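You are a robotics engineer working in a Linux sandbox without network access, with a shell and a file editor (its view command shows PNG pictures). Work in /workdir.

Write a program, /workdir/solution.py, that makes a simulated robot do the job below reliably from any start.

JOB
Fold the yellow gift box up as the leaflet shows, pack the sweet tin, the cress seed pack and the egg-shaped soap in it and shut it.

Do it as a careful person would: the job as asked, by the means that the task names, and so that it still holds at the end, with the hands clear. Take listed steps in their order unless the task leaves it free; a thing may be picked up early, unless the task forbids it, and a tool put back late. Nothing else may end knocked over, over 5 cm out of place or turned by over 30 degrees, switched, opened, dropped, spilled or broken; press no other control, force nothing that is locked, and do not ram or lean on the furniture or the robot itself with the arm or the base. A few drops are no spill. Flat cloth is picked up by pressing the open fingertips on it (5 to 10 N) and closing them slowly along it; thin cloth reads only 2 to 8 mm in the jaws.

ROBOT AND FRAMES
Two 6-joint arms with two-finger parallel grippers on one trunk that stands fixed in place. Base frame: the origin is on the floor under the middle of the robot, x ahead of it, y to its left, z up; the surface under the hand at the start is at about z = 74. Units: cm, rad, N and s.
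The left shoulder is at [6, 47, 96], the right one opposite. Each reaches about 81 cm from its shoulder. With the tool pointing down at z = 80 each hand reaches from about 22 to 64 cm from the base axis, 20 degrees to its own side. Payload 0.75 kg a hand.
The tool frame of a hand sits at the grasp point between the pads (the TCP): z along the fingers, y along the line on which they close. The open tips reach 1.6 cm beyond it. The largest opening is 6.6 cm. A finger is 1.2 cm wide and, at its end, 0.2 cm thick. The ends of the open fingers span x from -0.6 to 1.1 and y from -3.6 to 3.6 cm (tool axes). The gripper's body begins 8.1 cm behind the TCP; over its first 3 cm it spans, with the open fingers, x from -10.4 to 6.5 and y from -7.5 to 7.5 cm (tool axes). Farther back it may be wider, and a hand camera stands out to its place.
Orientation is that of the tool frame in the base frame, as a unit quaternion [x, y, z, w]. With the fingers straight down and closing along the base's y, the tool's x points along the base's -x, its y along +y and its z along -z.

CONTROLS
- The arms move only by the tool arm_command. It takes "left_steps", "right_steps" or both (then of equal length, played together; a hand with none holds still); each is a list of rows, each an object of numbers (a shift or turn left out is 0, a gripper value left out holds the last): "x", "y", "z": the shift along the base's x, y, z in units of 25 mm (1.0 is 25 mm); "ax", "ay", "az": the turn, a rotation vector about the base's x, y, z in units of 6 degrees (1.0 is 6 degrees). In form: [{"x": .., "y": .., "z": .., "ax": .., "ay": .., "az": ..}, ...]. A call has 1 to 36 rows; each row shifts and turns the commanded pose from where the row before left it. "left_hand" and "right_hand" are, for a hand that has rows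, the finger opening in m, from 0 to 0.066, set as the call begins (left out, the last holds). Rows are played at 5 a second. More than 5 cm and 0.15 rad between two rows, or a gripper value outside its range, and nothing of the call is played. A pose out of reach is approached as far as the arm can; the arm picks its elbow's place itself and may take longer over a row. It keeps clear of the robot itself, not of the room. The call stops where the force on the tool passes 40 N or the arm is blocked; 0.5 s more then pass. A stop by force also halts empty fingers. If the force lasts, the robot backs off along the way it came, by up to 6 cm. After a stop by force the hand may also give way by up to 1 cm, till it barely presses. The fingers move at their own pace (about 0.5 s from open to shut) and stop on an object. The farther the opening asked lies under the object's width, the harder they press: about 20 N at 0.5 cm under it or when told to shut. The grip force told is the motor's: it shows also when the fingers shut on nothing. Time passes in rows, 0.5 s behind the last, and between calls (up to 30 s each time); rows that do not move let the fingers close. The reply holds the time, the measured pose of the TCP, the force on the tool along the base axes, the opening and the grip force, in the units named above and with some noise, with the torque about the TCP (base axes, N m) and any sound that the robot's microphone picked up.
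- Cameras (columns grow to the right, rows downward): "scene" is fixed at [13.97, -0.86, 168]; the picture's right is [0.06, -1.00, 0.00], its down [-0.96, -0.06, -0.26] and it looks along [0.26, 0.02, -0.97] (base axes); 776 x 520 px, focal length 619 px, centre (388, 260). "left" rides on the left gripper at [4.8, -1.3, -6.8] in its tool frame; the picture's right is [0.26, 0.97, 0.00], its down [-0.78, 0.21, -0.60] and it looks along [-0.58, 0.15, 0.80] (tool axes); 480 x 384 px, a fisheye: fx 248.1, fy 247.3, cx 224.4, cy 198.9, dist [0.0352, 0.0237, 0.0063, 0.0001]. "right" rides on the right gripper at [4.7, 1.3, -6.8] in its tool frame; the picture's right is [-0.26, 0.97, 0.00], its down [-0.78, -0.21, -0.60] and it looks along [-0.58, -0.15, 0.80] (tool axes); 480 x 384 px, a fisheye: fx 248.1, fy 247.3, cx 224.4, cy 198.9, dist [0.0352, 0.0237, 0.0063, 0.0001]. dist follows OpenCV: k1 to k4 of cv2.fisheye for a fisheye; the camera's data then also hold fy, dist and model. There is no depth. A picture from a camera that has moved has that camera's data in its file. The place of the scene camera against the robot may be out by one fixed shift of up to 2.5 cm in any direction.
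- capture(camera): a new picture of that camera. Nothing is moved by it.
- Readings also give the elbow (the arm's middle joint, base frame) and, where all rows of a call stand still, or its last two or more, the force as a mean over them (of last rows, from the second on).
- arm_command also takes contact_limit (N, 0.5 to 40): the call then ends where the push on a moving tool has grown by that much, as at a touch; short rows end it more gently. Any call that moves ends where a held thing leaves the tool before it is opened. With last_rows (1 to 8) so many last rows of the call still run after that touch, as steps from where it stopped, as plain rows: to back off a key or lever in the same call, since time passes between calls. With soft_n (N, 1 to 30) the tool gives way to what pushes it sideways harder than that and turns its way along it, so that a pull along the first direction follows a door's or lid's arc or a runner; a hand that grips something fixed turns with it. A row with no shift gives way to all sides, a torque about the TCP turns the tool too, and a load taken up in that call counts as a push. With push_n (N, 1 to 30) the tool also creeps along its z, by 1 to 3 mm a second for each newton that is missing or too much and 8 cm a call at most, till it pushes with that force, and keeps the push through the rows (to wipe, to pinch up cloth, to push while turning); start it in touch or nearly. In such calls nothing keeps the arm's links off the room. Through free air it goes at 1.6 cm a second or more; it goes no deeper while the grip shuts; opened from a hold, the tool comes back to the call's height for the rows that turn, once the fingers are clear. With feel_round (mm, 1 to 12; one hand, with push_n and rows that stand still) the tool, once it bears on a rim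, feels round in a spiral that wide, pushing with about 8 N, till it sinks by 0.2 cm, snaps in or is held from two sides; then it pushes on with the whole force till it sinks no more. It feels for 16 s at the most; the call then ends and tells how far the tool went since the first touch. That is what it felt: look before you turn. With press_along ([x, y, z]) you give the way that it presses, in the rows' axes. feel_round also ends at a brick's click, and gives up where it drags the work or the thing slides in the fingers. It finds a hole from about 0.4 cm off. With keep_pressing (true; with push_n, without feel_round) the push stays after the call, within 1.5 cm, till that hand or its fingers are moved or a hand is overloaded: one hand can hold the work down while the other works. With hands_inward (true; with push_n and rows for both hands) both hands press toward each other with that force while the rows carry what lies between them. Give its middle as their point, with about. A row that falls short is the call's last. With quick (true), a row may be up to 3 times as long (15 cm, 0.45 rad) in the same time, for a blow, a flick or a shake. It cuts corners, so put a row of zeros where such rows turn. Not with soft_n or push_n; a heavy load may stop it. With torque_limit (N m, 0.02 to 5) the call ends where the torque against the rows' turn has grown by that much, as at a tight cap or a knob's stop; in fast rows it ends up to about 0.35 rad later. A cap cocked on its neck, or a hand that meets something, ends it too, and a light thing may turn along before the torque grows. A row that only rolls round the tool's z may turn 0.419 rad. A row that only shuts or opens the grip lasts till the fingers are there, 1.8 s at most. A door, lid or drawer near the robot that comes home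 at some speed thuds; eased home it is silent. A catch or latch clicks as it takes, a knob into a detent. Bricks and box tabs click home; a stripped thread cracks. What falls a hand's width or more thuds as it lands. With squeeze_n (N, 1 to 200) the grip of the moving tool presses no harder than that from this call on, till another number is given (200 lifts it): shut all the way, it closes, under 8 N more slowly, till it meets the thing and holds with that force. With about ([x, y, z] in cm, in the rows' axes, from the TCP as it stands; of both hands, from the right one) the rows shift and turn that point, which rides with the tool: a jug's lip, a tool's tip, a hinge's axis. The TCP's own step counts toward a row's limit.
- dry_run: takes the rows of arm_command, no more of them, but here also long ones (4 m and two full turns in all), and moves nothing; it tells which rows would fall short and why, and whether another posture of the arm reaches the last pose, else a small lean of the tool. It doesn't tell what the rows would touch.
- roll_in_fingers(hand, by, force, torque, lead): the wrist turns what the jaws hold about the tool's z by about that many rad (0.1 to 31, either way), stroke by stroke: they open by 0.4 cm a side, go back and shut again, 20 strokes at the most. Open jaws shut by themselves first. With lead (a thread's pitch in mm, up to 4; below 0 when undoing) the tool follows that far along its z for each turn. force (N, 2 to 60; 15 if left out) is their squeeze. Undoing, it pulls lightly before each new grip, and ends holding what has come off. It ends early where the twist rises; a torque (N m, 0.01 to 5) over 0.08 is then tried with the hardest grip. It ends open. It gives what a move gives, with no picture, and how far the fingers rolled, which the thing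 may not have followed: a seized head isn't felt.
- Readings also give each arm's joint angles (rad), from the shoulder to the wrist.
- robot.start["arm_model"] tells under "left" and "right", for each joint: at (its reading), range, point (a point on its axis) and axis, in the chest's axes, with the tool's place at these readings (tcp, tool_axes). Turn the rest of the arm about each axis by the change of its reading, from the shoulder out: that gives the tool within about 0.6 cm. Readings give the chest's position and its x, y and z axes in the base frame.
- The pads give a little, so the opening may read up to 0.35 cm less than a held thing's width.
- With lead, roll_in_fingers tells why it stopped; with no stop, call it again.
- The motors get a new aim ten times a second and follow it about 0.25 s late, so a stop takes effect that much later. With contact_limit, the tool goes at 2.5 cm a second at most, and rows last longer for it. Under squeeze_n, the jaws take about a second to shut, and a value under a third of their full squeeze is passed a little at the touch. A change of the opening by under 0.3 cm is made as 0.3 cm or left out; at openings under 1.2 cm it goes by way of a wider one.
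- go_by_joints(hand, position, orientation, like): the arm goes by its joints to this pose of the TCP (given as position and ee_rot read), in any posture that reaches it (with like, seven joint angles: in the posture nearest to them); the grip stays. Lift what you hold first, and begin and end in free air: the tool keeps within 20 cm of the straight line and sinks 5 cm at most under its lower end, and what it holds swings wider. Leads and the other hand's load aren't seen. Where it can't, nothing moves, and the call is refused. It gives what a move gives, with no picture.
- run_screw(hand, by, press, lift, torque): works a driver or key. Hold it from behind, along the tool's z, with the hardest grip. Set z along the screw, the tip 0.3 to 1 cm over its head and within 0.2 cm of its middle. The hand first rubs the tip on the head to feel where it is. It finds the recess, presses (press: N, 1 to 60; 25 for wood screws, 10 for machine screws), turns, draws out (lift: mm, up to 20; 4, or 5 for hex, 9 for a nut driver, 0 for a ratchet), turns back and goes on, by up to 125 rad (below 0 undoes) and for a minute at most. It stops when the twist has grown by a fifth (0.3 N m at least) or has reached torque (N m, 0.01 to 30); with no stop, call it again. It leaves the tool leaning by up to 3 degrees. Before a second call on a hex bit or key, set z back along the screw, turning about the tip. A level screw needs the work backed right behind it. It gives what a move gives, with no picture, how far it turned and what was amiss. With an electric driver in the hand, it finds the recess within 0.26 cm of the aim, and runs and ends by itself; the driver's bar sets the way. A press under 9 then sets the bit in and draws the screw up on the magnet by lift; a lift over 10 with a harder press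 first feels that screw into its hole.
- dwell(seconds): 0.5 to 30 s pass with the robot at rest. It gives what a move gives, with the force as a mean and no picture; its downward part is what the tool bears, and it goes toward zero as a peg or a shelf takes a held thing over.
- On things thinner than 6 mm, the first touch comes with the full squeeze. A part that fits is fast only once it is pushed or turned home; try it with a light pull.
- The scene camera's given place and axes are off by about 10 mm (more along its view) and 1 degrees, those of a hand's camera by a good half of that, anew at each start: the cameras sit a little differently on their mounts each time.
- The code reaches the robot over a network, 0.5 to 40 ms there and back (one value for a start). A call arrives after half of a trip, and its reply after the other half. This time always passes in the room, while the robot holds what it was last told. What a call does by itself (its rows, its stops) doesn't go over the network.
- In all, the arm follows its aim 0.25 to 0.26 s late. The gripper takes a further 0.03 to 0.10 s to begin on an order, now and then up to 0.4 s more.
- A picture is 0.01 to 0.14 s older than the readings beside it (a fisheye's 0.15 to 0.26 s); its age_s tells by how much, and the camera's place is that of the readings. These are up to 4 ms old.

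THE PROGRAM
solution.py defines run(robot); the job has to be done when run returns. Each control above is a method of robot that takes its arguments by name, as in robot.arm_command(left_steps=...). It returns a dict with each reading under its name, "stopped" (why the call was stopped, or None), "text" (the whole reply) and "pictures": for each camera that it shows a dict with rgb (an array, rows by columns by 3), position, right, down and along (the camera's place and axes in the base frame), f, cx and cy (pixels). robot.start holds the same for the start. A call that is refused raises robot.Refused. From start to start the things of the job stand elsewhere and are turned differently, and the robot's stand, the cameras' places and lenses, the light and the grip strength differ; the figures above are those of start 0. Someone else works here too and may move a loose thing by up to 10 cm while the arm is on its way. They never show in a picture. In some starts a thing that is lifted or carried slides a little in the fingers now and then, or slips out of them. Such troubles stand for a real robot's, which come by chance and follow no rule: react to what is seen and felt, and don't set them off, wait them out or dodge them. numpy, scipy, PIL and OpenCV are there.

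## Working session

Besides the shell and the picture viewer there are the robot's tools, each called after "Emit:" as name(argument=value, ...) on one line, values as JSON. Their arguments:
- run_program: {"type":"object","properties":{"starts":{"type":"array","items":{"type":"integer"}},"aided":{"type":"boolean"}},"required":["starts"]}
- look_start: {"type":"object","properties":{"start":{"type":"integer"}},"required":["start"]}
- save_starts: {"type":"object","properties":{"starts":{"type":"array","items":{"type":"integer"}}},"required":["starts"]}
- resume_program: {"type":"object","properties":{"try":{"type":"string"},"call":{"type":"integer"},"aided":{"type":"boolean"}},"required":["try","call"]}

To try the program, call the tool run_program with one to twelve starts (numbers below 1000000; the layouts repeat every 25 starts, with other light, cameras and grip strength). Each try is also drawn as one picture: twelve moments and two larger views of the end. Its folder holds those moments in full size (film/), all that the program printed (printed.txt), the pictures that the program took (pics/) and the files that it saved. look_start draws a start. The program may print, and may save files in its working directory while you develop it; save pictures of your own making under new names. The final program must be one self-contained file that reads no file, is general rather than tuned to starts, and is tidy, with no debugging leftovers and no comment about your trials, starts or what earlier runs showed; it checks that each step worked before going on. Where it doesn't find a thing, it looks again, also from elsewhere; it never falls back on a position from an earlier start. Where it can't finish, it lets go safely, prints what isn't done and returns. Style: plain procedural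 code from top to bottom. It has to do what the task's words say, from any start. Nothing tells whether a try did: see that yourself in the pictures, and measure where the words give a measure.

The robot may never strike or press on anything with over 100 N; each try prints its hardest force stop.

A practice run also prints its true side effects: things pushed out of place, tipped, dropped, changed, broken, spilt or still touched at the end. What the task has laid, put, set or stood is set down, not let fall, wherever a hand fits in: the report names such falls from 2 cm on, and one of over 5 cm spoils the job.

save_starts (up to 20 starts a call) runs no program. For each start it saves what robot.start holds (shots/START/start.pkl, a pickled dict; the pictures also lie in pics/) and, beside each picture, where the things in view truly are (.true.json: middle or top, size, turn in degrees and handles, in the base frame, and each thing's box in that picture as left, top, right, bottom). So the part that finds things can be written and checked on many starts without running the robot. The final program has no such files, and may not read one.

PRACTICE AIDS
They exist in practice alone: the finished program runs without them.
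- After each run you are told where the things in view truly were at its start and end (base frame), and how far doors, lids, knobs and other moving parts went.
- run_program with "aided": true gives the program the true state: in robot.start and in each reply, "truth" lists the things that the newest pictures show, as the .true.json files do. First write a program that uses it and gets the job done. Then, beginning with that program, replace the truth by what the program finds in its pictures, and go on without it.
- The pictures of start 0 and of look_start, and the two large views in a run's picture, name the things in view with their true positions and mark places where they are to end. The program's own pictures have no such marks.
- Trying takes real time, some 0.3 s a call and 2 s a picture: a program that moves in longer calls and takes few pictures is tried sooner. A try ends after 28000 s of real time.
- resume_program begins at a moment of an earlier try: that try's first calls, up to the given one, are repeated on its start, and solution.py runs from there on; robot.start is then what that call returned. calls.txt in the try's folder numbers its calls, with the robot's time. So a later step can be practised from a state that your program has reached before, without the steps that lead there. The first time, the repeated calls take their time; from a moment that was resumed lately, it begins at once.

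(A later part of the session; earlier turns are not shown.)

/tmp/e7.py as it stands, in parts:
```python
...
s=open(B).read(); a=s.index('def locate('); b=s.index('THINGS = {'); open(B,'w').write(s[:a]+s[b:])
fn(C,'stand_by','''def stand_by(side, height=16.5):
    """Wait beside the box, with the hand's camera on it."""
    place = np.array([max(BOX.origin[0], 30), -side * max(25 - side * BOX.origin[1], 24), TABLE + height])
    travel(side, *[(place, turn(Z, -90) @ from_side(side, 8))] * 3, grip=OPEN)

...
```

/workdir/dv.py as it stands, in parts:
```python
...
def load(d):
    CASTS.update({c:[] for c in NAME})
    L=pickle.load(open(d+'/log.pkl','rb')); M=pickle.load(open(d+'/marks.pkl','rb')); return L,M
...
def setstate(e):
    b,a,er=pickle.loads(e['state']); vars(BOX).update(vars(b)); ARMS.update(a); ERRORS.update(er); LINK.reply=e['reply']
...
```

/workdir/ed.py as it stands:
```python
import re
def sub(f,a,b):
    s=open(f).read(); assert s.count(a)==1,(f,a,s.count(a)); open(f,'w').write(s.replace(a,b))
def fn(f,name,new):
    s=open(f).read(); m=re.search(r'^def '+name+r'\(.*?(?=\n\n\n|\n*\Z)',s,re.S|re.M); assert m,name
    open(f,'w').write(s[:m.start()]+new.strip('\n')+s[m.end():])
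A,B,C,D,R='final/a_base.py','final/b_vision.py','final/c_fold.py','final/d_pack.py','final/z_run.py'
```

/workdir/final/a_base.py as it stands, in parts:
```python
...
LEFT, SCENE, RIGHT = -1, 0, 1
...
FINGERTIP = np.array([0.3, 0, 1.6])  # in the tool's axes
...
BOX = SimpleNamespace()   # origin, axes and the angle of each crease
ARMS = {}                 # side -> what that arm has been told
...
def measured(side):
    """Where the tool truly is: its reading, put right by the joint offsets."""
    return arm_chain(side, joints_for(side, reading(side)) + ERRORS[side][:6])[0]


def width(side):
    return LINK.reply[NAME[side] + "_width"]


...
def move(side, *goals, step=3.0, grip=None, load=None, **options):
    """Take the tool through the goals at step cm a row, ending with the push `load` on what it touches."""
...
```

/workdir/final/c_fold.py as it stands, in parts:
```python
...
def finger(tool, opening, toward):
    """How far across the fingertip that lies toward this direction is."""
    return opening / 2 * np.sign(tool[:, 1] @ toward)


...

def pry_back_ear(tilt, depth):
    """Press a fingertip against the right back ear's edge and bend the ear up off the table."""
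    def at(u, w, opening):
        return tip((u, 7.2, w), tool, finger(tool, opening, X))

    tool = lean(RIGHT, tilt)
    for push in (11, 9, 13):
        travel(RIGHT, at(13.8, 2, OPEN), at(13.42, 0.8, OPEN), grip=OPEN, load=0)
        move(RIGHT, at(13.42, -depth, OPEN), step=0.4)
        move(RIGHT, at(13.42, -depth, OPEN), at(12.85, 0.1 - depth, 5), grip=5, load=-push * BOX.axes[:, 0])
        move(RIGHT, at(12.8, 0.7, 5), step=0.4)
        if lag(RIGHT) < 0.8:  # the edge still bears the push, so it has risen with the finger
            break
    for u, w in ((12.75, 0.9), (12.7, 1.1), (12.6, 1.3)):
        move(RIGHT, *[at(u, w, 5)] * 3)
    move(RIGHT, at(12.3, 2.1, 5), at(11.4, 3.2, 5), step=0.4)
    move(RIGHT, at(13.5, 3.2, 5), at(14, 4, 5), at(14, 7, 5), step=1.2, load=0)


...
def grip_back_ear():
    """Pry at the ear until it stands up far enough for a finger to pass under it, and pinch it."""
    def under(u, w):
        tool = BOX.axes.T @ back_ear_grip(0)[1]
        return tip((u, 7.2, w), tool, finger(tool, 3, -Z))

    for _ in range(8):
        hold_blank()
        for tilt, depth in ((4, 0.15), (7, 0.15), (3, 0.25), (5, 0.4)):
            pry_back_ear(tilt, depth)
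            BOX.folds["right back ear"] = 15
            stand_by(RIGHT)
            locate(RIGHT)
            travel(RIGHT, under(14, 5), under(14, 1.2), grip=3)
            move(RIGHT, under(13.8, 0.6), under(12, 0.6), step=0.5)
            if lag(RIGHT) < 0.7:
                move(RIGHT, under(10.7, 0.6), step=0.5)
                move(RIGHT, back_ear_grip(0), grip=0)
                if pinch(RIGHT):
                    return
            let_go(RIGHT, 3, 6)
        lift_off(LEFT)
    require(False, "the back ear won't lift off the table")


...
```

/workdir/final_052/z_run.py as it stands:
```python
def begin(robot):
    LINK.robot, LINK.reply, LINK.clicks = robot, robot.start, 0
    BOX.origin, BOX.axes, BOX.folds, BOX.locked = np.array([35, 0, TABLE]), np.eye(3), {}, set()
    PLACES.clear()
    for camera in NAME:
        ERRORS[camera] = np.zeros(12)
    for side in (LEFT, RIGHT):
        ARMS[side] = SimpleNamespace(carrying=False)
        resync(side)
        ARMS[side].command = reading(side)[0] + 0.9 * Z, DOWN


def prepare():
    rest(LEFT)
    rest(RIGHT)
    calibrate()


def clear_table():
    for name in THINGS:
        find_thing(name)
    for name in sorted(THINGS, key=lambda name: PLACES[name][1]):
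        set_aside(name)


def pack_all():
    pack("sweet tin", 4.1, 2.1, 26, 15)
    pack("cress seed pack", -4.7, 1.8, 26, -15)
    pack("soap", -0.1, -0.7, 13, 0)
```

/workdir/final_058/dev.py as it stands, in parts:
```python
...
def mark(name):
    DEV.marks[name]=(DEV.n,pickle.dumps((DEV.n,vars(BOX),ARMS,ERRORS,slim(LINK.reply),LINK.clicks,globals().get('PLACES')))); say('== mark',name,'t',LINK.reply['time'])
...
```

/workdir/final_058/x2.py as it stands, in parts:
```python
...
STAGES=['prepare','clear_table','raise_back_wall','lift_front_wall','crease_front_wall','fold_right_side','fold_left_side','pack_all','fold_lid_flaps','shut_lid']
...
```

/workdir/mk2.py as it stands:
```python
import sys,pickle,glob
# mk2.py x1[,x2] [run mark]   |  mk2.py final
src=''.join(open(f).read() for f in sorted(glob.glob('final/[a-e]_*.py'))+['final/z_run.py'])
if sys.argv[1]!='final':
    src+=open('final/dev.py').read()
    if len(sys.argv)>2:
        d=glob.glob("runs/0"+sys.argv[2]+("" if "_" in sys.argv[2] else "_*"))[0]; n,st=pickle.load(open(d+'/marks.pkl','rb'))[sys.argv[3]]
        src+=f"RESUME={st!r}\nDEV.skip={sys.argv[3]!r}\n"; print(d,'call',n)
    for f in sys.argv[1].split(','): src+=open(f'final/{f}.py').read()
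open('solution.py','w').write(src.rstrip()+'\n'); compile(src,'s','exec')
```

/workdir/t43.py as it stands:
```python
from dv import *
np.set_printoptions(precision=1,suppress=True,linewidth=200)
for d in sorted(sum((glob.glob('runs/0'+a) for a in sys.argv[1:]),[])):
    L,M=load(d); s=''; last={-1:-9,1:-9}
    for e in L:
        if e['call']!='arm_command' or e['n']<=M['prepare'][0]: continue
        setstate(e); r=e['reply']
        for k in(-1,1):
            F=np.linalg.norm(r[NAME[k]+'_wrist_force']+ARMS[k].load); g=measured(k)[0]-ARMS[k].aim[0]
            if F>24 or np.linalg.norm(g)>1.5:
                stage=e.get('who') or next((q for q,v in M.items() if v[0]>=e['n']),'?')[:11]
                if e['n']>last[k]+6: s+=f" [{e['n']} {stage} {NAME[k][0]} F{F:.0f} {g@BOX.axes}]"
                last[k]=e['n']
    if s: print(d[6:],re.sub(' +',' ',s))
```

```bash
cd /workdir && cat > t54.py <<'EOF'
from dv import *
for d in sorted(sum((glob.glob('runs/0'+a) for a in sys.argv[1:]),[])):
    L,M=load(d); s=''; k=0
    for e in L:
        if e.get('who')=='pry_back_ear':
            setstate(e); p,t=measured(1); w=width(1); a=finger(BOX.axes.T@t,w,X); q=(p+t@(FINGERTIP+a*Y)-BOX.origin)@BOX.axes; F=np.linalg.norm(ARMS[1].load)
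            if F>1 and q[2]<2.2 and not(q[0]<11.5 and k): s+=f' {q[0]:.2f},{q[2]:.2f}'+(f'(F{F:.0f})' if s.endswith('|') else ''); k=q[0]<11.5
            elif F<1 and not s.endswith('|'): s+=' |'; k=0
        elif s and e['call']=='capture' and e['cam']=='right':
            t=e['truth']['yellow gift box right back ear']; print(d[14:],s,[round(v) for k,v in t.items() if k in('angle','turned','turned_to','at')] or list(t)); s=''
EOF
python t54.py '65_*' 59_start26 | cut -c1-200; cat final/x5.py
```

```text
26  | 12.95,0.05(F11) 12.89,0.56 12.88,0.81 10.77,1.43 | ['name', 'centre', 'handles', 'moves', 'axis', 'pivot', 'now', 'shut_open']
26  | 12.93,0.09(F11) 12.89,0.50 12.89,0.77 10.77,1.45 | ['name', 'centre', 'handles', 'moves', 'axis', 'pivot', 'now', 'shut_open']
26  | 12.94,0.06(F11) 12.91,0.47 12.85,0.76 10.63,1.39 | ['name', 'centre', 'handles', 'moves', 'axis', 'pivot', 'now', 'shut_open']
26  | 12.90,0.10(F11) 12.89,0.51 11.04,1.08 | ['name', 'centre', 'handles', 'moves', 'axis', 'pivot', 'now', 'shut_open']
26  | 12.90,0.05(F11) 12.89,0.39 10.82,1.12 | ['name', 'centre', 'handles', 'moves', 'axis', 'pivot', 'now', 'shut_open']
26  | 12.85,0.07(F11) 12.82,0.63 12.75,0.85 12.70,1.08 12.62,1.38 | ['name', 'centre', 'handles', 'moves', 'axis', 'pivot', 'now', 'shut_open']
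20000  | 12.83,0.02(F11) 12.78,0.41 12.75,0.65 12.71,0.87 12.61,1.21 | ['name', 'centre', 'handles', 'moves', 'axis', 'pivot', 'now', 'shut_open']
20001  | 12.79,0.08(F11) 12.77,0.47 10.74,1.17 | ['name', 'centre', 'handles', 'moves', 'axis', 'pivot', 'now', 'shut_open']
20001  | 12.81,0.12(F11) 12.79,0.49 10.88,1.16 | ['name', 'centre', 'handles', 'moves', 'axis', 'pivot', 'now', 'shut_open']
20001  | 12.83,0.10(F11) 12.80,0.37 12.78,0.68 10.63,1.37 | ['name', 'centre', 'handles', 'moves', 'axis', 'pivot', 'now', 'shut_open']
20001  | 12.85,0.09(F11) 12.84,0.60 12.81,0.76 10.58,1.51 | ['name', 'centre', 'handles', 'moves', 'axis', 'pivot', 'now', 'shut_open']
20001  | 12.85,0.09(F11) 12.84,0.36 12.84,0.64 10.68,1.37 | ['name', 'centre', 'handles', 'moves', 'axis', 'pivot', 'now', 'shut_open']
20001  | 12.86,0.12(F11) 12.84,0.52 11.00,1.06 | ['name', 'centre', 'handles', 'moves', 'axis', 'pivot', 'now', 'shut_open']
20001  | 12.86,0.09(F11) 12.83,0.54 12.83,0.70 10.67,1.36 | ['name', 'centre', 'handles', 'moves', 'axis', 'pivot', 'now', 'shut_open']
20001  | 12.82,0.10(F11) 12.82,0.45 10.62,1.20 | ['name', 'centre', 'handles', 'moves', 'axis', 'pivot', 'now', 'shut_open']
20001  | 12.85,0.09(F11) 12.86,0.40 12.80,0.76 12.79,0.92 10.47,1.60 | ['name', 'centre', 'handles', 'moves', 'axis', 'pivot', 'now', 'shut_open']
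20001  | 12.84,0.11(F11) 12.83,0.50 12.83,0.79 10.77,1.37 | ['name', 'centre', 'handles', 'moves', 'axis', 'pivot', 'now', 'shut_open']
20001  | 12.89,0.09(F11) 12.83,0.59 12.83,0.77 10.56,1.42 | ['name', 'centre', 'handles', 'moves', 'axis', 'pivot', 'now', 'shut_open']
20001  | 12.85,0.08(F11) 12.87,0.46 10.75,1.13 | ['name', 'centre', 'handles', 'moves', 'axis', 'pivot', 'now', 'shut_open']
20001  | 12.86,0.08(F11) 12.84,0.58 12.81,0.92 10.70,1.46 | ['name', 'centre', 'handles', 'moves', 'axis', 'pivot', 'now', 'shut_open']
20001  | 12.88,0.10(F11) 12.85,0.63 10.72,1.29 | ['name', 'centre', 'handles', 'moves', 'axis', 'pivot', 'now', 'shut_open']
20001  | 12.88,0.08(F11) 12.85,0.54 12.85,0.68 12.74,1.04 12.69,1.24 | ['name', 'centre', 'handles', 'moves', 'axis', 'pivot', 'now', 'shut_open']
20003  | 13.11,0.27(F11) 13.12,0.30 13.07,0.72 13.05,0.93 13.00,1.15 | ['name', 'centre', 'handles', 'moves', 'axis', 'pivot', 'now', 'shut_open']
20008  | 12.90,0.02(F11) 12.91,0.40 12.83,0.72 12.76,1.16 12.73,1.21 | ['name', 'centre', 'handles', 'moves', 'axis', 'pivot', 'now', 'shut_open']
20010  | 13.08,0.05(F11) 13.03,0.48 13.00,0.63 12.95,0.88 12.87,1.28 | ['name', 'centre', 'handles', 'moves', 'axis', 'pivot', 'now', 'shut_open']
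20016  | 12.88,0.00(F11) 12.84,0.42 12.82,0.51 12.74,0.91 12.72,1.11 | ['name', 'centre', 'handles', 'moves', 'axis', 'pivot', 'now', 'shut_open']
8613  | 12.87,0.09(F11) 12.83,0.50 12.80,0.78 12.73,0.98 12.72,1.10 | ['name', 'centre', 'handles', 'moves', 'axis', 'pivot', 'now', 'shut_open']
8613  | 12.85,0.08(F11) 12.82,0.43 12.82,0.71 12.78,0.82 12.72,1.22 | ['name', 'centre', 'handles', 'moves', 'axis', 'pivot', 'now', 'shut_open']
9715  | 13.14,0.03(F11) 13.14,0.25 13.10,0.65 13.06,0.77 13.03,1.00 | ['name', 'centre', 'handles', 'moves', 'axis', 'pivot', 'now', 'shut_open']
def pryv(v,tilt=4):
    def at(u, w, opening,t=None):
        tool = lean(RIGHT, tilt if t is None else t)
        return tip((u, 7.2, w), tool, finger(tool, opening, X))
    U=BOX.axes[:,0]; out=[]
    def note(): out.append(f'{lag(RIGHT):.1f}/{LINK.reply["right_finger_force"]}')
    travel(RIGHT, at(13.8, 2, OPEN), at(13.42, 0.8, OPEN), grip=OPEN, load=0)
    dz=-0.45 if v=='deep' else -0.15
    move(RIGHT, at(13.42, dz, OPEN), step=0.4)
    move(RIGHT, at(13.42, dz, OPEN), at(12.85, dz+.1, 5), grip=5, load=-11*U); note()
    if v=='fast':
        move(RIGHT, at(12.8,0.7,5), at(12.5,1.6,5), step=0.8); note()
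    else:
        move(RIGHT, at(12.8, 0.7, 5), step=0.4); note()
        if v=='low': move(RIGHT,load=-6*U); note()
        if v=='high': move(RIGHT,load=-15*U); note()
        if v in('out','in'):
            tilt={'out':22,'in':-8}[v]; move(RIGHT,at(12.8,.75,5),step=.4); note()
        for u, w in ((12.75, 0.9), (12.7, 1.1), (12.6, 1.3)):
            move(RIGHT, *[at(u, w, 5)] * 3); note()
    move(RIGHT, at(12.3, 2.1, 5), at(11.4, 3.2, 5), step=0.4)
    move(RIGHT, at(13.5, 3.2, 5), at(14, 4, 5), at(14, 7, 5), step=1.2, load=0)
    look(RIGHT); look(SCENE); a=angles().get('rbe'); print(v,*out,'rbe',a); return a>1.5
def main():
    locate(RIGHT)
    for v in ORDER:
        if pryv(v): break
ORDER=['base','base','fast','fast','deep','deep','low','low','high','high','out','out','in','in']
```

```bash
cd /workdir && cat mk3.py; cat runs/06[01]_start35/printed.txt | cut -c1-120; sed -i "s/^ORDER=.*/ORDER=['high']*6/; s/load=-15\*U/load=-16*U/" final/x5.py
```

```text
import sys,pickle,glob,subprocess
# mk3.py x2,x4 54_start29 297  : resume state from any arm call
subprocess.run(['python','mk2.py','x2'])
from dv import *
d='runs/0'+sys.argv[2]; n=int(sys.argv[3]); L,M=load(d); e=next(e for e in L if e['n']==n); setstate(e)
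pl=[pickle.loads(v[1])[-1] for v in M.values() if v[0]<=n]
st=pickle.dumps((n,vars(BOX),ARMS,ERRORS,e['reply'],0,pl[-1] if pl else None))
src=''.join(open(f).read() for f in sorted(glob.glob('final/[a-e]_*.py'))+['final/z_run.py','final/dev.py'])+f"RESUME={st!r}\nDEV.skip=None\n"
for f in sys.argv[1].split(','): src+=open(f'final/{f}.py').read()
open('solution.py','w').write(src); compile(src,'s','exec'); print(d,n)
base 0.1/5.6 0.2/6.1 0.2/5.3 0.1/4.8 0.2/5.8 rbe 35.7
base 0.2/4.9 0.1/4.1 0.1/4.6 0.2/4.7 2.4/0.1 rbe 0.0
base 0.3/6.0 0.2/4.2 0.3/4.0 0.3/4.8 0.2/4.9 rbe 34.4
```

```bash
cd /workdir && python mk3.py x2,x5 65_start20001 125
```

```text
runs/065_start20001 125
```

Emit:
resume_program(try="065_start20001", call=125, aided=true)

```text
start 20001: the program ran to its end; ended at 307 s after 14 calls; force stops 0; side effects: gift box is still touched; gift box lid is still touched; picture: runs/066_start20001/film.png
truly, at the start (base frame, cm): yellow gift box middle [29.3, -13.2, 74.1], turned -67.0 degrees; sweet tin middle [35.6, 13.5, 74.9], turned 12.0 degrees; yellow gift box inside top [29.7, -13.0, 74.2], turned -67.0 degrees; cress seed pack middle [32.6, 22.7, 74.9], turned -89.0 degrees; egg-shaped soap middle [43.2, -31.6, 74.9], turned -1.0 degrees; yellow gift box right inner wall middle [35.8, -28.6, 74.1], turned to -0.0 degrees (shut 90.0, open 0.0); yellow gift box right wall top middle [34.8, -26.1, 74.1], turned to -0.0 degrees (shut 90.0, open 0.0); yellow gift box right outer wall middle [33.7, -23.5, 74.1], turned to -0.0 degrees (shut 90.0, open 0.0); yellow gift box right front ear middle [26.5, -25.8, 74.1], turned to -0.0 degrees (shut 90.0, open 0.0); yellow gift box right back ear middle [40.3, -20.0, 74.1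], turned to 0.0 degrees (shut 90.0, open 0.0); yellow gift box right lid wing middle [47.3, -16.1, 74.1], turned to 0.0 degrees (shut 90.0, open 0.0); yellow gift box front wall middle [22.2, -16.2, 74.1], turned to 0.0 degrees (shut 90.0, open 0.0); yellow gift box back wall middle [36.4, -10.2, 74.1], turned to -0.0 degrees (shut 90.0, open 0.0); yellow gift box left inner wall middle [22.8, 2.3, 74.1], turned to -0.0 degrees (shut 90.0, open 0.0); yellow gift box left wall top middle [23.8, -0.3, 74.1], turned to -0.0 degrees (shut 90.0, open 0.0); yellow gift box left back ear middle [32.1, -0.5, 74.1], turned to 0.0 degrees (shut 90.0, open 0.0)
truly, at the end (base frame, cm): yellow gift box middle [28.3, -6.6, 74.1], turned -88.0 degrees; sweet tin middle [44.9, -46.5, 74.9], turned 15.0 degrees; yellow gift box inside top [28.7, -6.6, 74.2], turned -88.0 degrees; cress seed pack middle [53.8, -46.6, 74.9], turned -91.0 degrees; egg-shaped soap middle [35.6, -46.1, 74.9], turned -2.0 degrees; yellow gift box back wall middle [36.0, -6.4, 74.1], turned to 0.0 degrees (shut 90.0, open 0.0); yellow gift box left back ear middle [35.4, 4.2, 74.1], turned to 0.4 degrees (shut 90.0, open 0.0); yellow gift box right back ear middle [36.1, -16.4, 75.5], turned to 40.0 degrees (shut 90.0, open 0.0); yellow gift box lid middle [43.5, -6.1, 74.1], turned to 0.0 degrees (shut 90.0, open 0.0); yellow gift box left lid wing middle [43.4, 3.5, 74.1], turned to 0.1 degrees (shut 90.0, open 0.0); yellow gift box left outer wall middle [27.9, 4.6, 74.1], turned to 0.2 degrees (shut 90.0, open 0.0); yellow gift box right outer wall middle [28.6, -17.8, 74.1], turned to 0.0 degrees (shut 90.0, open 0.0); yellow gift box right wall top middle [28.7, -20.7, 74.1], turned to -0.0 degrees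 (shut 90.0, open 0.0); yellow gift box right lid wing middle [44.0, -15.8, 74.1], turned to 0.1 degrees (shut 90.0, open 0.0); yellow gift box left wall top middle [27.8, 7.4, 74.1], turned to -0.0 degrees (shut 90.0, open 0.0); yellow gift box right inner wall middle [28.8, -23.4, 74.1], turned to -0.0 degrees (shut 90.0, open 0.0)
truly, parts that move: yellow gift box right inner wall turns from 90 (shut) to 0 (open) degrees: -0 at the start, -0 to -0 on the way, -0 at the end; yellow gift box right wall top turns from 90 (shut) to 0 (open) degrees: -0 at the start, -0 to -0 on the way, -0 at the end; yellow gift box right outer wall turns from 90 (shut) to 0 (open) degrees: -0 at the start, -0 to -0 on the way, 0 at the end; yellow gift box right front ear turns from 90 (shut) to 0 (open) degrees: -0 at the start, -0 to -0 on the way, 0 at the end; yellow gift box right back ear turns from 90 (shut) to 0 (open) degrees: 0 at the start, 0 to 83.7 on the way, 40 at the end; yellow gift box right lid wing turns from 90 (shut) to 0 (open) degrees: 0 at the start, 0 to 0.1 on the way, 0.1 at the end; yellow gift box front wall turns from 90 (shut) to 0 (open) degrees: 0 at the start, 0 to 0 on the way, 0 at the end; yellow gift box back wall turns from 90 (shut) to 0 (open) degrees: -0 at the start, -0 to -0 on the way, 0 at the end
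high 0.3/5.1 0.3/4.4 0.2/5.7 0.3/6.9 0.3/6.3 0.4/6.9 rbe 40.0
```

```bash
cd /workdir && cat > /tmp/e8.py <<'EOF'
from ed import *
sub(C,'def pry_back_ear(tilt, depth):','def pry_back_ear(tilt, depth, last_push):')
sub(C,'''            break
    for u, w in ((12.75, 0.9), (12.7, 1.1), (12.6, 1.3)):
''','''            move(RIGHT, load=-last_push * BOX.axes[:, 0])
            break
    for u, w in ((12.75, 0.9), (12.7, 1.1), (12.6, 1.3)):
''')
sub(C,'''        for tilt, depth in ((4, 0.15), (7, 0.15), (3, 0.25), (5, 0.4)):
            pry_back_ear(tilt, depth)
''','''        for tilt, depth, push in ((4, 0.15, 11), (4, 0.15, 16), (7, 0.25, 16), (5, 0.4, 14)):
            pry_back_ear(tilt, depth, push)
''')
EOF
PYTHONPATH=. python /tmp/e8.py && cat > final/x6.py <<'EOF'
def main():
    for s in STAGES[:3]: globals()[s](); mark(s)
EOF
python mk2.py x2,x6
```

```text
(no output)
```

Emit:
run_program(starts=[1,26,20001,51,35], aided=true)

```text
start 1: the program ran to its end; ended at 376 s after 168 calls; force stops 0; side effects: gift box back is still touched; picture: runs/067_start1/film.png
truly, at the start (base frame, cm): yellow gift box middle [29.3, -13.2, 74.1], turned -67.0 degrees; sweet tin middle [35.6, 13.5, 74.9], turned 12.0 degrees; yellow gift box inside top [29.7, -13.0, 74.2], turned -67.0 degrees; cress seed pack middle [32.6, 22.7, 74.9], turned -89.0 degrees; egg-shaped soap middle [43.2, -31.6, 74.9], turned -1.0 degrees; yellow gift box left lid wing middle [39.8, 1.7, 74.1], turned to 0.0 degrees (shut 90.0, open 0.0); yellow gift box left back ear middle [32.1, -0.5, 74.1], turned to 0.0 degrees (shut 90.0, open 0.0); yellow gift box left inner wall middle [22.8, 2.3, 74.1], turned to -0.0 degrees (shut 90.0, open 0.0); yellow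 gift box left wall top middle [23.8, -0.3, 74.1], turned to -0.0 degrees (shut 90.0, open 0.0); yellow gift box left outer wall middle [24.9, -2.9, 74.1], turned to -0.0 degrees (shut 90.0, open 0.0); yellow gift box lid middle [43.4, -7.2, 74.1], turned to -0.0 degrees (shut 90.0, open 0.0); yellow gift box back wall middle [36.4, -10.2, 74.1], turned to -0.0 degrees (shut 90.0, open 0.0); yellow gift box tuck flap middle [50.1, -4.4, 74.1], turned to -0.0 degrees (shut 90.0, open 0.0); yellow gift box left front ear middle [18.3, -6.4, 74.1], turned to -0.0 degrees (shut 90.0, open 0.0); yellow gift box right outer wall middle [33.7, -23.5, 74.1], turned to -0.0 degrees (shut 90.0, open 0.0); yellow gift box front wall middle [22.2, -16.2, 74.1], turned to 0.0 degrees (shut 90.0, open 0.0)
truly, at the end (base frame, cm): yellow gift box middle [28.2, -6.1, 74.2], turned -89.0 degrees; sweet tin middle [44.9, -46.7, 74.9], turned 11.0 degrees; yellow gift box inside top [28.6, -6.1, 74.3], turned -89.0 degrees; cress seed pack middle [53.9, -46.6, 74.9], turned -91.0 degrees; egg-shaped soap middle [35.6, -45.9, 74.9], turned 1.0 degrees; yellow gift box left back ear middle [33.1, 4.6, 76.8], turned to 0.3 degrees (shut 90.0, open 0.0); yellow gift box left lid wing middle [33.2, 3.6, 84.7], turned to 0.2 degrees (shut 90.0, open 0.0); yellow gift box back wall middle [33.3, -6.0, 76.8], turned to 89.3 degrees (shut 90.0, open 0.0); yellow gift box left outer wall middle [27.9, 5.1, 74.3], turned to 0.1 degrees (shut 90.0, open 0.0); yellow gift box left wall top middle [27.9, 8.0, 74.4], turned to -0.0 degrees (shut 90.0, open 0.0); yellow gift box lid middle [33.4, -6.0, 84.4], turned to 0.1 degrees (shut 90.0, open 0.0); yellow gift box left inner wall middle [27.8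, 10.7, 74.4], turned to -0.0 degrees (shut 90.0, open 0.0); yellow gift box left front ear middle [20.4, 4.3, 74.3], turned to 0.0 degrees (shut 90.0, open 0.0); yellow gift box tuck flap middle [33.5, -6.1, 91.7], turned to -0.0 degrees (shut 90.0, open 0.0); yellow gift box front wall middle [20.6, -6.2, 74.2], turned to 0.1 degrees (shut 90.0, open 0.0); yellow gift box right lid wing middle [33.6, -15.7, 84.5], turned to 0.1 degrees (shut 90.0, open 0.0)
truly, parts that move: yellow gift box left lid wing turns from 90 (shut) to 0 (open) degrees: 0 at the start, -0.1 to 0.2 on the way, 0.2 at the end; yellow gift box left back ear turns from 90 (shut) to 0 (open) degrees: 0 at the start, 0 to 0.3 on the way, 0.3 at the end; yellow gift box left inner wall turns from 90 (shut) to 0 (open) degrees: -0 at the start, -0 to -0 on the way, -0 at the end; yellow gift box left wall top turns from 90 (shut) to 0 (open) degrees: -0 at the start, -0 to -0 on the way, -0 at the end; yellow gift box left outer wall turns from 90 (shut) to 0 (open) degrees: -0 at the start, -0 to 0.2 on the way, 0.1 at the end; yellow gift box lid turns from 90 (shut) to 0 (open) degrees: -0 at the start, -0 to 0.1 on the way, 0.1 at the end; yellow gift box back wall turns from 90 (shut) to 0 (open) degrees: -0 at the start, -0 to 92.3 on the way, 89.3 at the end; yellow gift box tuck flap turns from 90 (shut) to 0 (open) degrees: -0 at the start, -0 to -0 on the way, -0 at the end

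start 26: the program ran to its end; ended at 389 s after 190 calls; force stops 0; side effects: gift box back is still touched; picture: runs/067_start26/film.png
truly, at the start (base frame, cm): yellow gift box middle [29.3, -13.2, 74.1], turned -67.0 degrees; sweet tin middle [35.6, 13.5, 74.9], turned 12.0 degrees; yellow gift box inside top [29.7, -13.0, 74.2], turned -67.0 degrees; cress seed pack middle [32.6, 22.7, 74.9], turned -89.0 degrees; egg-shaped soap middle [43.2, -31.6, 74.9], turned -1.0 degrees; yellow gift box right inner wall middle [35.8, -28.6, 74.1], turned to -0.0 degrees (shut 90.0, open 0.0); yellow gift box right wall top middle [34.8, -26.1, 74.1], turned to -0.0 degrees (shut 90.0, open 0.0); yellow gift box right outer wall middle [33.7, -23.5, 74.1], turned to -0.0 degrees (shut 90.0, open 0.0); yellow gift box right back ear middle [40.3, -20.0, 74.1], turned to 0.0 degrees (shut 90.0, open 0.0); yellow gift box right front ear middle [26.5, -25.8, 74.1], turned to -0.0 degrees (shut 90.0, open 0.0); yellow gift box right lid wing middle [47.3, -16.1, 74.1], turned to 0.0 degrees (shut 90.0, open 0.0); yellow gift box back wall middle [36.4, -10.2, 74.1], turned to -0.0 degrees (shut 90.0, open 0.0); yellow gift box left lid wing middle [39.8, 1.7, 74.1], turned to 0.0 degrees (shut 90.0, open 0.0); yellow gift box left back ear middle [32.1, -0.5, 74.1], turned to 0.0 degrees (shut 90.0, open 0.0); yellow gift box front wall middle [22.2, -16.2, 74.1], turned to 0.0 degrees (shut 90.0, open 0.0); yellow gift box lid middle [43.4, -7.2, 74.1], turned to -0.0 degrees (shut 90.0, open 0.0)
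truly, at the end (base frame, cm): yellow gift box middle [28.4, -6.6, 74.3], turned -87.0 degrees; sweet tin middle [44.7, -46.8, 74.9], turned 15.0 degrees; yellow gift box inside top [28.8, -6.6, 74.4], turned -87.0 degrees; cress seed pack middle [53.9, -46.6, 74.9], turned -90.0 degrees; egg-shaped soap middle [35.8, -46.0, 74.9], turned -2.0 degrees; yellow gift box left back ear middle [32.9, 4.1, 77.0], turned to 0.1 degrees (shut 90.0, open 0.0); yellow gift box left lid wing middle [33.0, 3.1, 84.9], turned to 0.1 degrees (shut 90.0, open 0.0); yellow gift box left outer wall middle [27.8, 4.5, 74.5], turned to 0.0 degrees (shut 90.0, open 0.0); yellow gift box back wall middle [33.5, -6.4, 77.0], turned to 89.2 degrees (shut 90.0, open 0.0); yellow gift box left wall top middle [27.7, 7.4, 74.5], turned to -0.0 degrees (shut 90.0, open 0.0); yellow gift box lid middle [33.5, -6.5, 84.6], turned to 0.0 degrees (shut 90.0, open 0.0); yellow gift box left inner wall middle [27.5, 10.1, 74.6], turned to -0.0 degrees (shut 90.0, open 0.0); yellow gift box left front ear middle [20.3, 3.5, 74.4], turned to 0.0 degrees (shut 90.0, open 0.0); yellow gift box front wall middle [20.7, -7.0, 74.2], turned to 0.6 degrees (shut 90.0, open 0.0); yellow gift box tuck flap middle [33.5, -6.7, 91.8], turned to -0.0 degrees (shut 90.0, open 0.0); yellow gift box right lid wing middle [34.0, -16.2, 84.5], turned to 0.1 degrees (shut 90.0, open 0.0)
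truly, parts that move: yellow gift box right inner wall turns from 90 (shut) to 0 (open) degrees: -0 at the start, -0 to -0 on the way, -0 at the end; yellow gift box right wall top turns from 90 (shut) to 0 (open) degrees: -0 at the start, -0 to -0 on the way, -0 at the end; yellow gift box right outer wall turns from 90 (shut) to 0 (open) degrees: -0 at the start, -0 to 1.5 on the way, 1 at the end; yellow gift box right back ear turns from 90 (shut) to 0 (open) degrees: 0 at the start, -5.3 to 51.7 on the way, 8.4 at the end; yellow gift box right front ear turns from 90 (shut) to 0 (open) degrees: -0 at the start, -0 to -0 on the way, 0 at the end; yellow gift box right lid wing turns from 90 (shut) to 0 (open) degrees: 0 at the start, 0 to 0.1 on the way, 0.1 at the end; yellow gift box back wall turns from 90 (shut) to 0 (open) degrees: -0 at the start, -0 to 92.3 on the way, 89.2 at the end; yellow gift box left lid wing turns from 90 (shut) to 0 (open) degrees: 0 at the start, 0 to 0.1 on the way, 0.1 at the end

start 20001: the program ran to its end; ended at 402 s after 192 calls; force stops 0; side effects: gift box back is still touched; picture: runs/067_start20001/film.png
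truly, at the start (base frame, cm): yellow gift box middle [29.3, -13.2, 74.1], turned -67.0 degrees; sweet tin middle [35.6, 13.5, 74.9], turned 12.0 degrees; yellow gift box inside top [29.7, -13.0, 74.2], turned -67.0 degrees; cress seed pack middle [32.6, 22.7, 74.9], turned -89.0 degrees; egg-shaped soap middle [43.2, -31.6, 74.9], turned -1.0 degrees; yellow gift box right inner wall middle [35.8, -28.6, 74.1], turned to -0.0 degrees (shut 90.0, open 0.0); yellow gift box right wall top middle [34.8, -26.1, 74.1], turned to -0.0 degrees (shut 90.0, open 0.0); yellow gift box right outer wall middle [33.7, -23.5, 74.1], turned to -0.0 degrees (shut 90.0, open 0.0); yellow gift box right front ear middle [26.5, -25.8, 74.1], turned to -0.0 degrees (shut 90.0, open 0.0); yellow gift box right back ear middle [40.3, -20.0, 74.1], turned to 0.0 degrees (shut 90.0, open 0.0); yellow gift box right lid wing middle [47.3, -16.1, 74.1], turned to 0.0 degrees (shut 90.0, open 0.0); yellow gift box front wall middle [22.2, -16.2, 74.1], turned to 0.0 degrees (shut 90.0, open 0.0); yellow gift box back wall middle [36.4, -10.2, 74.1], turned to -0.0 degrees (shut 90.0, open 0.0); yellow gift box left inner wall middle [22.8, 2.3, 74.1], turned to -0.0 degrees (shut 90.0, open 0.0); yellow gift box left wall top middle [23.8, -0.3, 74.1], turned to -0.0 degrees (shut 90.0, open 0.0); yellow gift box left back ear middle [32.1, -0.5, 74.1], turned to 0.0 degrees (shut 90.0, open 0.0)
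truly, at the end (base frame, cm): yellow gift box middle [28.5, -6.3, 74.2], turned -88.0 degrees; sweet tin middle [44.9, -46.6, 74.9], turned 13.0 degrees; yellow gift box inside top [28.9, -6.3, 74.3], turned -88.0 degrees; cress seed pack middle [53.7, -46.5, 74.9], turned -92.0 degrees; egg-shaped soap middle [35.5, -45.8, 74.9], turned 0.0 degrees; yellow gift box left back ear middle [33.3, 4.4, 76.7], turned to 0.2 degrees (shut 90.0, open 0.0); yellow gift box left lid wing middle [33.4, 3.4, 84.6], turned to 0.1 degrees (shut 90.0, open 0.0); yellow gift box back wall middle [33.6, -6.2, 76.8], turned to 89.4 degrees (shut 90.0, open 0.0); yellow gift box left outer wall middle [28.2, 4.9, 74.3], turned to 0.1 degrees (shut 90.0, open 0.0); yellow gift box left wall top middle [28.1, 7.7, 74.3], turned to -0.0 degrees (shut 90.0, open 0.0); yellow gift box lid middle [33.7, -6.2, 84.4], turned to 0.2 degrees (shut 90.0, open 0.0); yellow gift box left inner wall middle [28.0, 10.5, 74.3], turned to -0.0 degrees (shut 90.0, open 0.0); yellow gift box left front ear middle [20.7, 4.0, 74.2], turned to 0.0 degrees (shut 90.0, open 0.0); yellow gift box tuck flap middle [33.7, -6.3, 91.7], turned to -0.0 degrees (shut 90.0, open 0.0); yellow gift box front wall middle [20.9, -6.5, 74.2], turned to 0.3 degrees (shut 90.0, open 0.0); yellow gift box right lid wing middle [33.9, -15.9, 84.5], turned to 0.2 degrees (shut 90.0, open 0.0)
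truly, parts that move: yellow gift box right inner wall turns from 90 (shut) to 0 (open) degrees: -0 at the start, -0 to -0 on the way, -0 at the end; yellow gift box right wall top turns from 90 (shut) to 0 (open) degrees: -0 at the start, -0 to -0 on the way, -0 at the end; yellow gift box right outer wall turns from 90 (shut) to 0 (open) degrees: -0 at the start, -0 to 0.9 on the way, 0.9 at the end; yellow gift box right front ear turns from 90 (shut) to 0 (open) degrees: -0 at the start, -0 to -0 on the way, 0 at the end; yellow gift box right back ear turns from 90 (shut) to 0 (open) degrees: 0 at the start, -5.1 to 82.8 on the way, 9.1 at the end; yellow gift box right lid wing turns from 90 (shut) to 0 (open) degrees: 0 at the start, 0 to 0.2 on the way, 0.2 at the end; yellow gift box front wall turns from 90 (shut) to 0 (open) degrees: 0 at the start, 0 to 0.3 on the way, 0.3 at the end; yellow gift box back wall turns from 90 (shut) to 0 (open) degrees: -0 at the start, -0.1 to 91.9 on the way, 89.4 at the end

start 51: the program ran to its end; ended at 343 s after 156 calls; force stops 0; side effects: gift box back is still touched; picture: runs/067_start51/film.png
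truly, at the start (base frame, cm): yellow gift box middle [29.3, -13.2, 74.1], turned -67.0 degrees; sweet tin middle [35.6, 13.5, 74.9], turned 12.0 degrees; yellow gift box inside top [29.7, -13.0, 74.2], turned -67.0 degrees; cress seed pack middle [32.6, 22.7, 74.9], turned -89.0 degrees; egg-shaped soap middle [43.2, -31.6, 74.9], turned -1.0 degrees; yellow gift box right inner wall middle [35.8, -28.6, 74.1], turned to -0.0 degrees (shut 90.0, open 0.0); yellow gift box right wall top middle [34.8, -26.1, 74.1], turned to -0.0 degrees (shut 90.0, open 0.0); yellow gift box right back ear middle [40.3, -20.0, 74.1], turned to 0.0 degrees (shut 90.0, open 0.0); yellow gift box right outer wall middle [33.7, -23.5, 74.1], turned to -0.0 degrees (shut 90.0, open 0.0); yellow gift box right lid wing middle [47.3, -16.1, 74.1], turned to 0.0 degrees (shut 90.0, open 0.0); yellow gift box left inner wall middle [22.8, 2.3, 74.1], turned to -0.0 degrees (shut 90.0, open 0.0); yellow gift box left back ear middle [32.1, -0.5, 74.1], turned to 0.0 degrees (shut 90.0, open 0.0); yellow gift box left wall top middle [23.8, -0.3, 74.1], turned to -0.0 degrees (shut 90.0, open 0.0); yellow gift box right front ear middle [26.5, -25.8, 74.1], turned to -0.0 degrees (shut 90.0, open 0.0); yellow gift box left outer wall middle [24.9, -2.9, 74.1], turned to -0.0 degrees (shut 90.0, open 0.0); yellow gift box left lid wing middle [39.8, 1.7, 74.1], turned to 0.0 degrees (shut 90.0, open 0.0)
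truly, at the end (base frame, cm): yellow gift box middle [28.2, -6.2, 74.2], turned -89.0 degrees; sweet tin middle [44.8, -46.4, 74.9], turned 16.0 degrees; yellow gift box inside top [28.6, -6.2, 74.3], turned -89.0 degrees; cress seed pack middle [53.8, -46.7, 74.9], turned -92.0 degrees; egg-shaped soap middle [35.6, -45.9, 74.9], turned -2.0 degrees; yellow gift box left back ear middle [33.2, 4.4, 76.9], turned to 0.4 degrees (shut 90.0, open 0.0); yellow gift box left lid wing middle [33.2, 3.4, 84.7], turned to 0.1 degrees (shut 90.0, open 0.0); yellow gift box left outer wall middle [28.1, 5.0, 74.4], turned to 0.2 degrees (shut 90.0, open 0.0); yellow gift box back wall middle [33.3, -6.2, 76.9], turned to 89.5 degrees (shut 90.0, open 0.0); yellow gift box left wall top middle [28.0, 7.8, 74.4], turned to -0.0 degrees (shut 90.0, open 0.0); yellow gift box lid middle [33.4, -6.3, 84.5], turned to 0.0 degrees (shut 90.0, open 0.0); yellow gift box left inner wall middle [28.0, 10.6, 74.5], turned to -0.0 degrees (shut 90.0, open 0.0); yellow gift box left front ear middle [20.5, 4.2, 74.3], turned to 0.0 degrees (shut 90.0, open 0.0); yellow gift box front wall middle [20.6, -6.3, 74.2], turned to 0.3 degrees (shut 90.0, open 0.0); yellow gift box tuck flap middle [33.4, -6.4, 91.7], turned to -0.0 degrees (shut 90.0, open 0.0); yellow gift box right lid wing middle [33.5, -15.9, 84.5], turned to 0.1 degrees (shut 90.0, open 0.0)
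truly, parts that move: yellow gift box right inner wall turns from 90 (shut) to 0 (open) degrees: -0 at the start, -0 to -0 on the way, -0 at the end; yellow gift box right wall top turns from 90 (shut) to 0 (open) degrees: -0 at the start, -0 to -0 on the way, -0 at the end; yellow gift box right back ear turns from 90 (shut) to 0 (open) degrees: 0 at the start, -5.1 to 73.1 on the way, 7.8 at the end; yellow gift box right outer wall turns from 90 (shut) to 0 (open) degrees: -0 at the start, -0 to 1.1 on the way, 0.9 at the end; yellow gift box right lid wing turns from 90 (shut) to 0 (open) degrees: 0 at the start, 0 to 0.1 on the way, 0.1 at the end; yellow gift box left inner wall turns from 90 (shut) to 0 (open) degrees: -0 at the start, -0 to -0 on the way, -0 at the end; yellow gift box left back ear turns from 90 (shut) to 0 (open) degrees: 0 at the start, -0.1 to 0.4 on the way, 0.4 at the end; yellow gift box left wall top turns from 90 (shut) to 0 (open) degrees: -0 at the start, -0 to -0 on the way, -0 at the end

start 35: the program ran to its end; ended at 443 s after 208 calls; force stops 0; side effects: gift box back is still touched; picture: runs/067_start35/film.png
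truly, at the start (base frame, cm): yellow gift box middle [24.3, 8.6, 74.1], turned -98.0 degrees; sweet tin middle [38.8, 30.8, 74.9], turned -180.0 degrees; yellow gift box inside top [24.7, 8.6, 74.2], turned -98.0 degrees; cress seed pack middle [48.5, 22.4, 74.9], turned -132.0 degrees; egg-shaped soap middle [44.7, -17.7, 74.9], turned -87.0 degrees; yellow gift box right back ear middle [30.3, -2.8, 74.1], turned to 0.0 degrees (shut 90.0, open 0.0); yellow gift box right outer wall middle [22.8, -2.5, 74.1], turned to -0.0 degrees (shut 90.0, open 0.0); yellow gift box right wall top middle [22.4, -5.3, 74.1], turned to -0.0 degrees (shut 90.0, open 0.0); yellow gift box left inner wall middle [26.5, 25.3, 74.1], turned to -0.0 degrees (shut 90.0, open 0.0); yellow gift box right inner wall middle [22.0, -8.0, 74.1], turned to -0.0 degrees (shut 90.0, open 0.0); yellow gift box right lid wing middle [38.3, -3.0, 74.1], turned to 0.0 degrees (shut 90.0, open 0.0); yellow gift box back wall middle [31.9, 7.6, 74.1], turned to -0.0 degrees (shut 90.0, open 0.0); yellow gift box left wall top middle [26.1, 22.5, 74.1], turned to -0.0 degrees (shut 90.0, open 0.0); yellow gift box right front ear middle [15.4, -0.8, 74.1], turned to -0.0 degrees (shut 90.0, open 0.0); yellow gift box left back ear middle [33.1, 18.1, 74.1], turned to 0.0 degrees (shut 90.0, open 0.0); yellow gift box lid middle [39.4, 6.6, 74.1], turned to -0.0 degrees (shut 90.0, open 0.0)
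truly, at the end (base frame, cm): yellow gift box middle [29.2, -6.0, 74.3], turned -91.0 degrees; sweet tin middle [53.8, -47.2, 74.9], turned 179.0 degrees; yellow gift box inside top [29.6, -6.0, 74.4], turned -91.0 degrees; cress seed pack middle [44.6, -46.7, 74.9], turned 148.0 degrees; egg-shaped soap middle [35.5, -47.0, 74.9], turned -122.0 degrees; yellow gift box left back ear middle [34.5, 4.4, 77.1], turned to 0.1 degrees (shut 90.0, open 0.0); yellow gift box left lid wing middle [34.6, 3.3, 84.9], turned to 0.1 degrees (shut 90.0, open 0.0); yellow gift box left outer wall middle [29.4, 5.2, 74.6], turned to 0.0 degrees (shut 90.0, open 0.0); yellow gift box back wall middle [34.4, -6.2, 77.0], turned to 89.1 degrees (shut 90.0, open 0.0); yellow gift box left wall top middle [29.5, 8.0, 74.7], turned to -0.0 degrees (shut 90.0, open 0.0); yellow gift box lid middle [34.4, -6.4, 84.5], turned to 0.1 degrees (shut 90.0, open 0.0); yellow gift box left inner wall middle [29.5, 10.7, 74.8], turned to -0.0 degrees (shut 90.0, open 0.0); yellow gift box left front ear middle [21.9, 4.6, 74.6], turned to 0.0 degrees (shut 90.0, open 0.0); yellow gift box front wall middle [21.6, -5.9, 74.3], turned to 0.8 degrees (shut 90.0, open 0.0); yellow gift box tuck flap middle [34.5, -6.6, 91.8], turned to -0.0 degrees (shut 90.0, open 0.0); yellow gift box right lid wing middle [34.3, -16.0, 84.4], turned to 0.1 degrees (shut 90.0, open 0.0)
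truly, parts that move: yellow gift box right back ear turns from 90 (shut) to 0 (open) degrees: 0 at the start, -6.9 to 80.3 on the way, 7 at the end; yellow gift box right outer wall turns from 90 (shut) to 0 (open) degrees: -0 at the start, -0 to 1.8 on the way, 1.5 at the end; yellow gift box right wall top turns from 90 (shut) to 0 (open) degrees: -0 at the start, -0 to -0 on the way, 0 at the end; yellow gift box left inner wall turns from 90 (shut) to 0 (open) degrees: -0 at the start, -0 to -0 on the way, -0 at the end; yellow gift box right inner wall turns from 90 (shut) to 0 (open) degrees: -0 at the start, -0 to -0 on the way, 0 at the end; yellow gift box right lid wing turns from 90 (shut) to 0 (open) degrees: 0 at the start, 0 to 0.1 on the way, 0.1 at the end; yellow gift box back wall turns from 90 (shut) to 0 (open) degrees: -0 at the start, -0.1 to 91.4 on the way, 89.1 at the end; yellow gift box left wall top turns from 90 (shut) to 0 (open) degrees: -0 at the start, -0 to -0 on the way, -0 at the end
```

```bash
cd /workdir && sed -i "s/\[round(v) for k.*or list(t))/round(t['now']))/" t54.py && python t54.py '67_*' | cut -c1-160; python t43.py '67_*' | cut -c1-250; cat runs/067_*/printed.txt
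```

```text
1  | 12.83,0.05(F11) 12.77,0.50 12.77,0.54 12.75,0.72 12.69,1.10 12.65,1.28 | 34
20001  | 12.81,0.08(F11) 12.80,0.42 12.80,0.45 10.89,1.08 | 1
20001  | 12.85,0.08(F11) 12.79,0.47 12.77,0.58 12.73,0.79 9.57,1.74 | 0
20001  | 12.87,0.07(F11) 12.83,0.50 12.85,0.54 12.81,0.64 12.71,0.93 12.63,1.19 | 39
26  | 12.90,0.06(F11) 12.88,0.54 12.87,0.58 12.89,0.69 10.57,1.45 | 0
26  | 12.94,0.06(F11) 12.89,0.56 12.87,0.63 12.84,0.82 12.77,1.02 9.43,1.82 | 0
26  | 12.89,0.07(F11) 12.86,0.64 12.85,0.73 12.82,0.75 12.70,1.06 12.64,1.32 | 35
35  | 12.83,0.08(F11) 12.78,0.53 12.77,0.55 10.90,1.17 | 0
35  | 12.80,0.08(F11) 12.80,0.54 12.71,0.55 12.70,0.64 12.67,0.96 9.44,1.89 | 0
35  | 12.83,0.10(F11) 12.83,0.47 12.79,0.68 12.76,0.81 12.68,1.04 12.61,1.28 | 38
51  | 12.77,0.07(F11) 12.73,0.71 12.71,0.74 12.65,1.04 12.60,1.24 12.55,1.32 | 34
67_start1  [148 pry_back_ear r F12 [-1.9 -0.6 0.3]]
67_start20001  [131 pry_back_ear r F12 [-1.8 -0.9 0.2]] [151 pry_back_ear r F19 [-3.1 -1.2 0.8]] [172 pry_back_ear r F11 [-2.9 -0.1 1.9]]
67_start26  [130 pry_back_ear r F13 [-2.1 -0.8 0.4]] [150 pry_back_ear r F17 [-3.1 -1.2 0.6]] [170 pry_back_ear r F13 [-3.3 -0.9 1.7]]
67_start35  [81 set_aside r F1 [-37.2 -14.8 -0.2]] [147 pry_back_ear r F11 [-1.8 -1. 0.3]] [168 pry_back_ear r F16 [-3.1 -1.4 0.7]] [188 pry_back_ear r F12 [-2.5 -0.1 1.8]]
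67_start51  [136 pry_back_ear r F13 [-1.9 -0.6 0.5]]
```

```bash
cd /workdir && cat > /tmp/e9.py <<'EOF'
from ed import *
sub(C,'((4, 0.15, 11), (4, 0.15, 16), (7, 0.25, 16), (5, 0.4, 14))','((4, 0.15, 11), (7, 0.25, 16), (8, 0.15, 16), (5, 0.4, 14))')
EOF
PYTHONPATH=. python /tmp/e9.py && python mk2.py final && cp solution.py solution_v2.py && rm -rf final_v2 && cp -r final final_v2 && grep -nE "DEV|truth|open\(|pickle" solution.py; awk 'length>120' solution.py; wc -l solution.py; python -m pyflakes solution.py 2>&1 | head; cat sheet.py
```

```text
1447 solution.py
python3.13: No module named pyflakes
import glob,sys,json,cv2,numpy as np
def crop(f,p,j=None):
    c=json.load(open(j or f[:-4]+'.json')); c=c.get('camera',c) if 'position' not in c else c
    d=np.array(p)-c['position']; x=c['cx']+c['f']*(d@c['right'])/(d@c['along']); y=c['cy']+c['f']*(d@c['down'])/(d@c['along'])
    im=cv2.imread(f); return cv2.resize(cv2.getRectSubPix(im,(170,130),(x,y)),(221,169),interpolation=cv2.INTER_CUBIC)
T=[]
for d in sorted(glob.glob(f'runs/0{sys.argv[1]}_*'),key=lambda d:int(d.split('start')[1])):
    S=sorted(glob.glob(d+'/pics/*_scene.png')); 
    t=np.hstack([crop(S[-8],(38,-3,76)),crop(sorted(glob.glob(d+'/film/*.png'))[-1],(38,7,79),S[-1][:-4]+'.json')])
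    cv2.putText(t,d.split('start')[1],(4,16),0,.55,(0,0,255),2); T.append(t)
while len(T)%3: T.append(0*T[0])
cv2.imwrite(f'/tmp/sheet{sys.argv[1]}.png',np.vstack([np.hstack(T[i:i+3]) for i in range(0,len(T),3)]))
```

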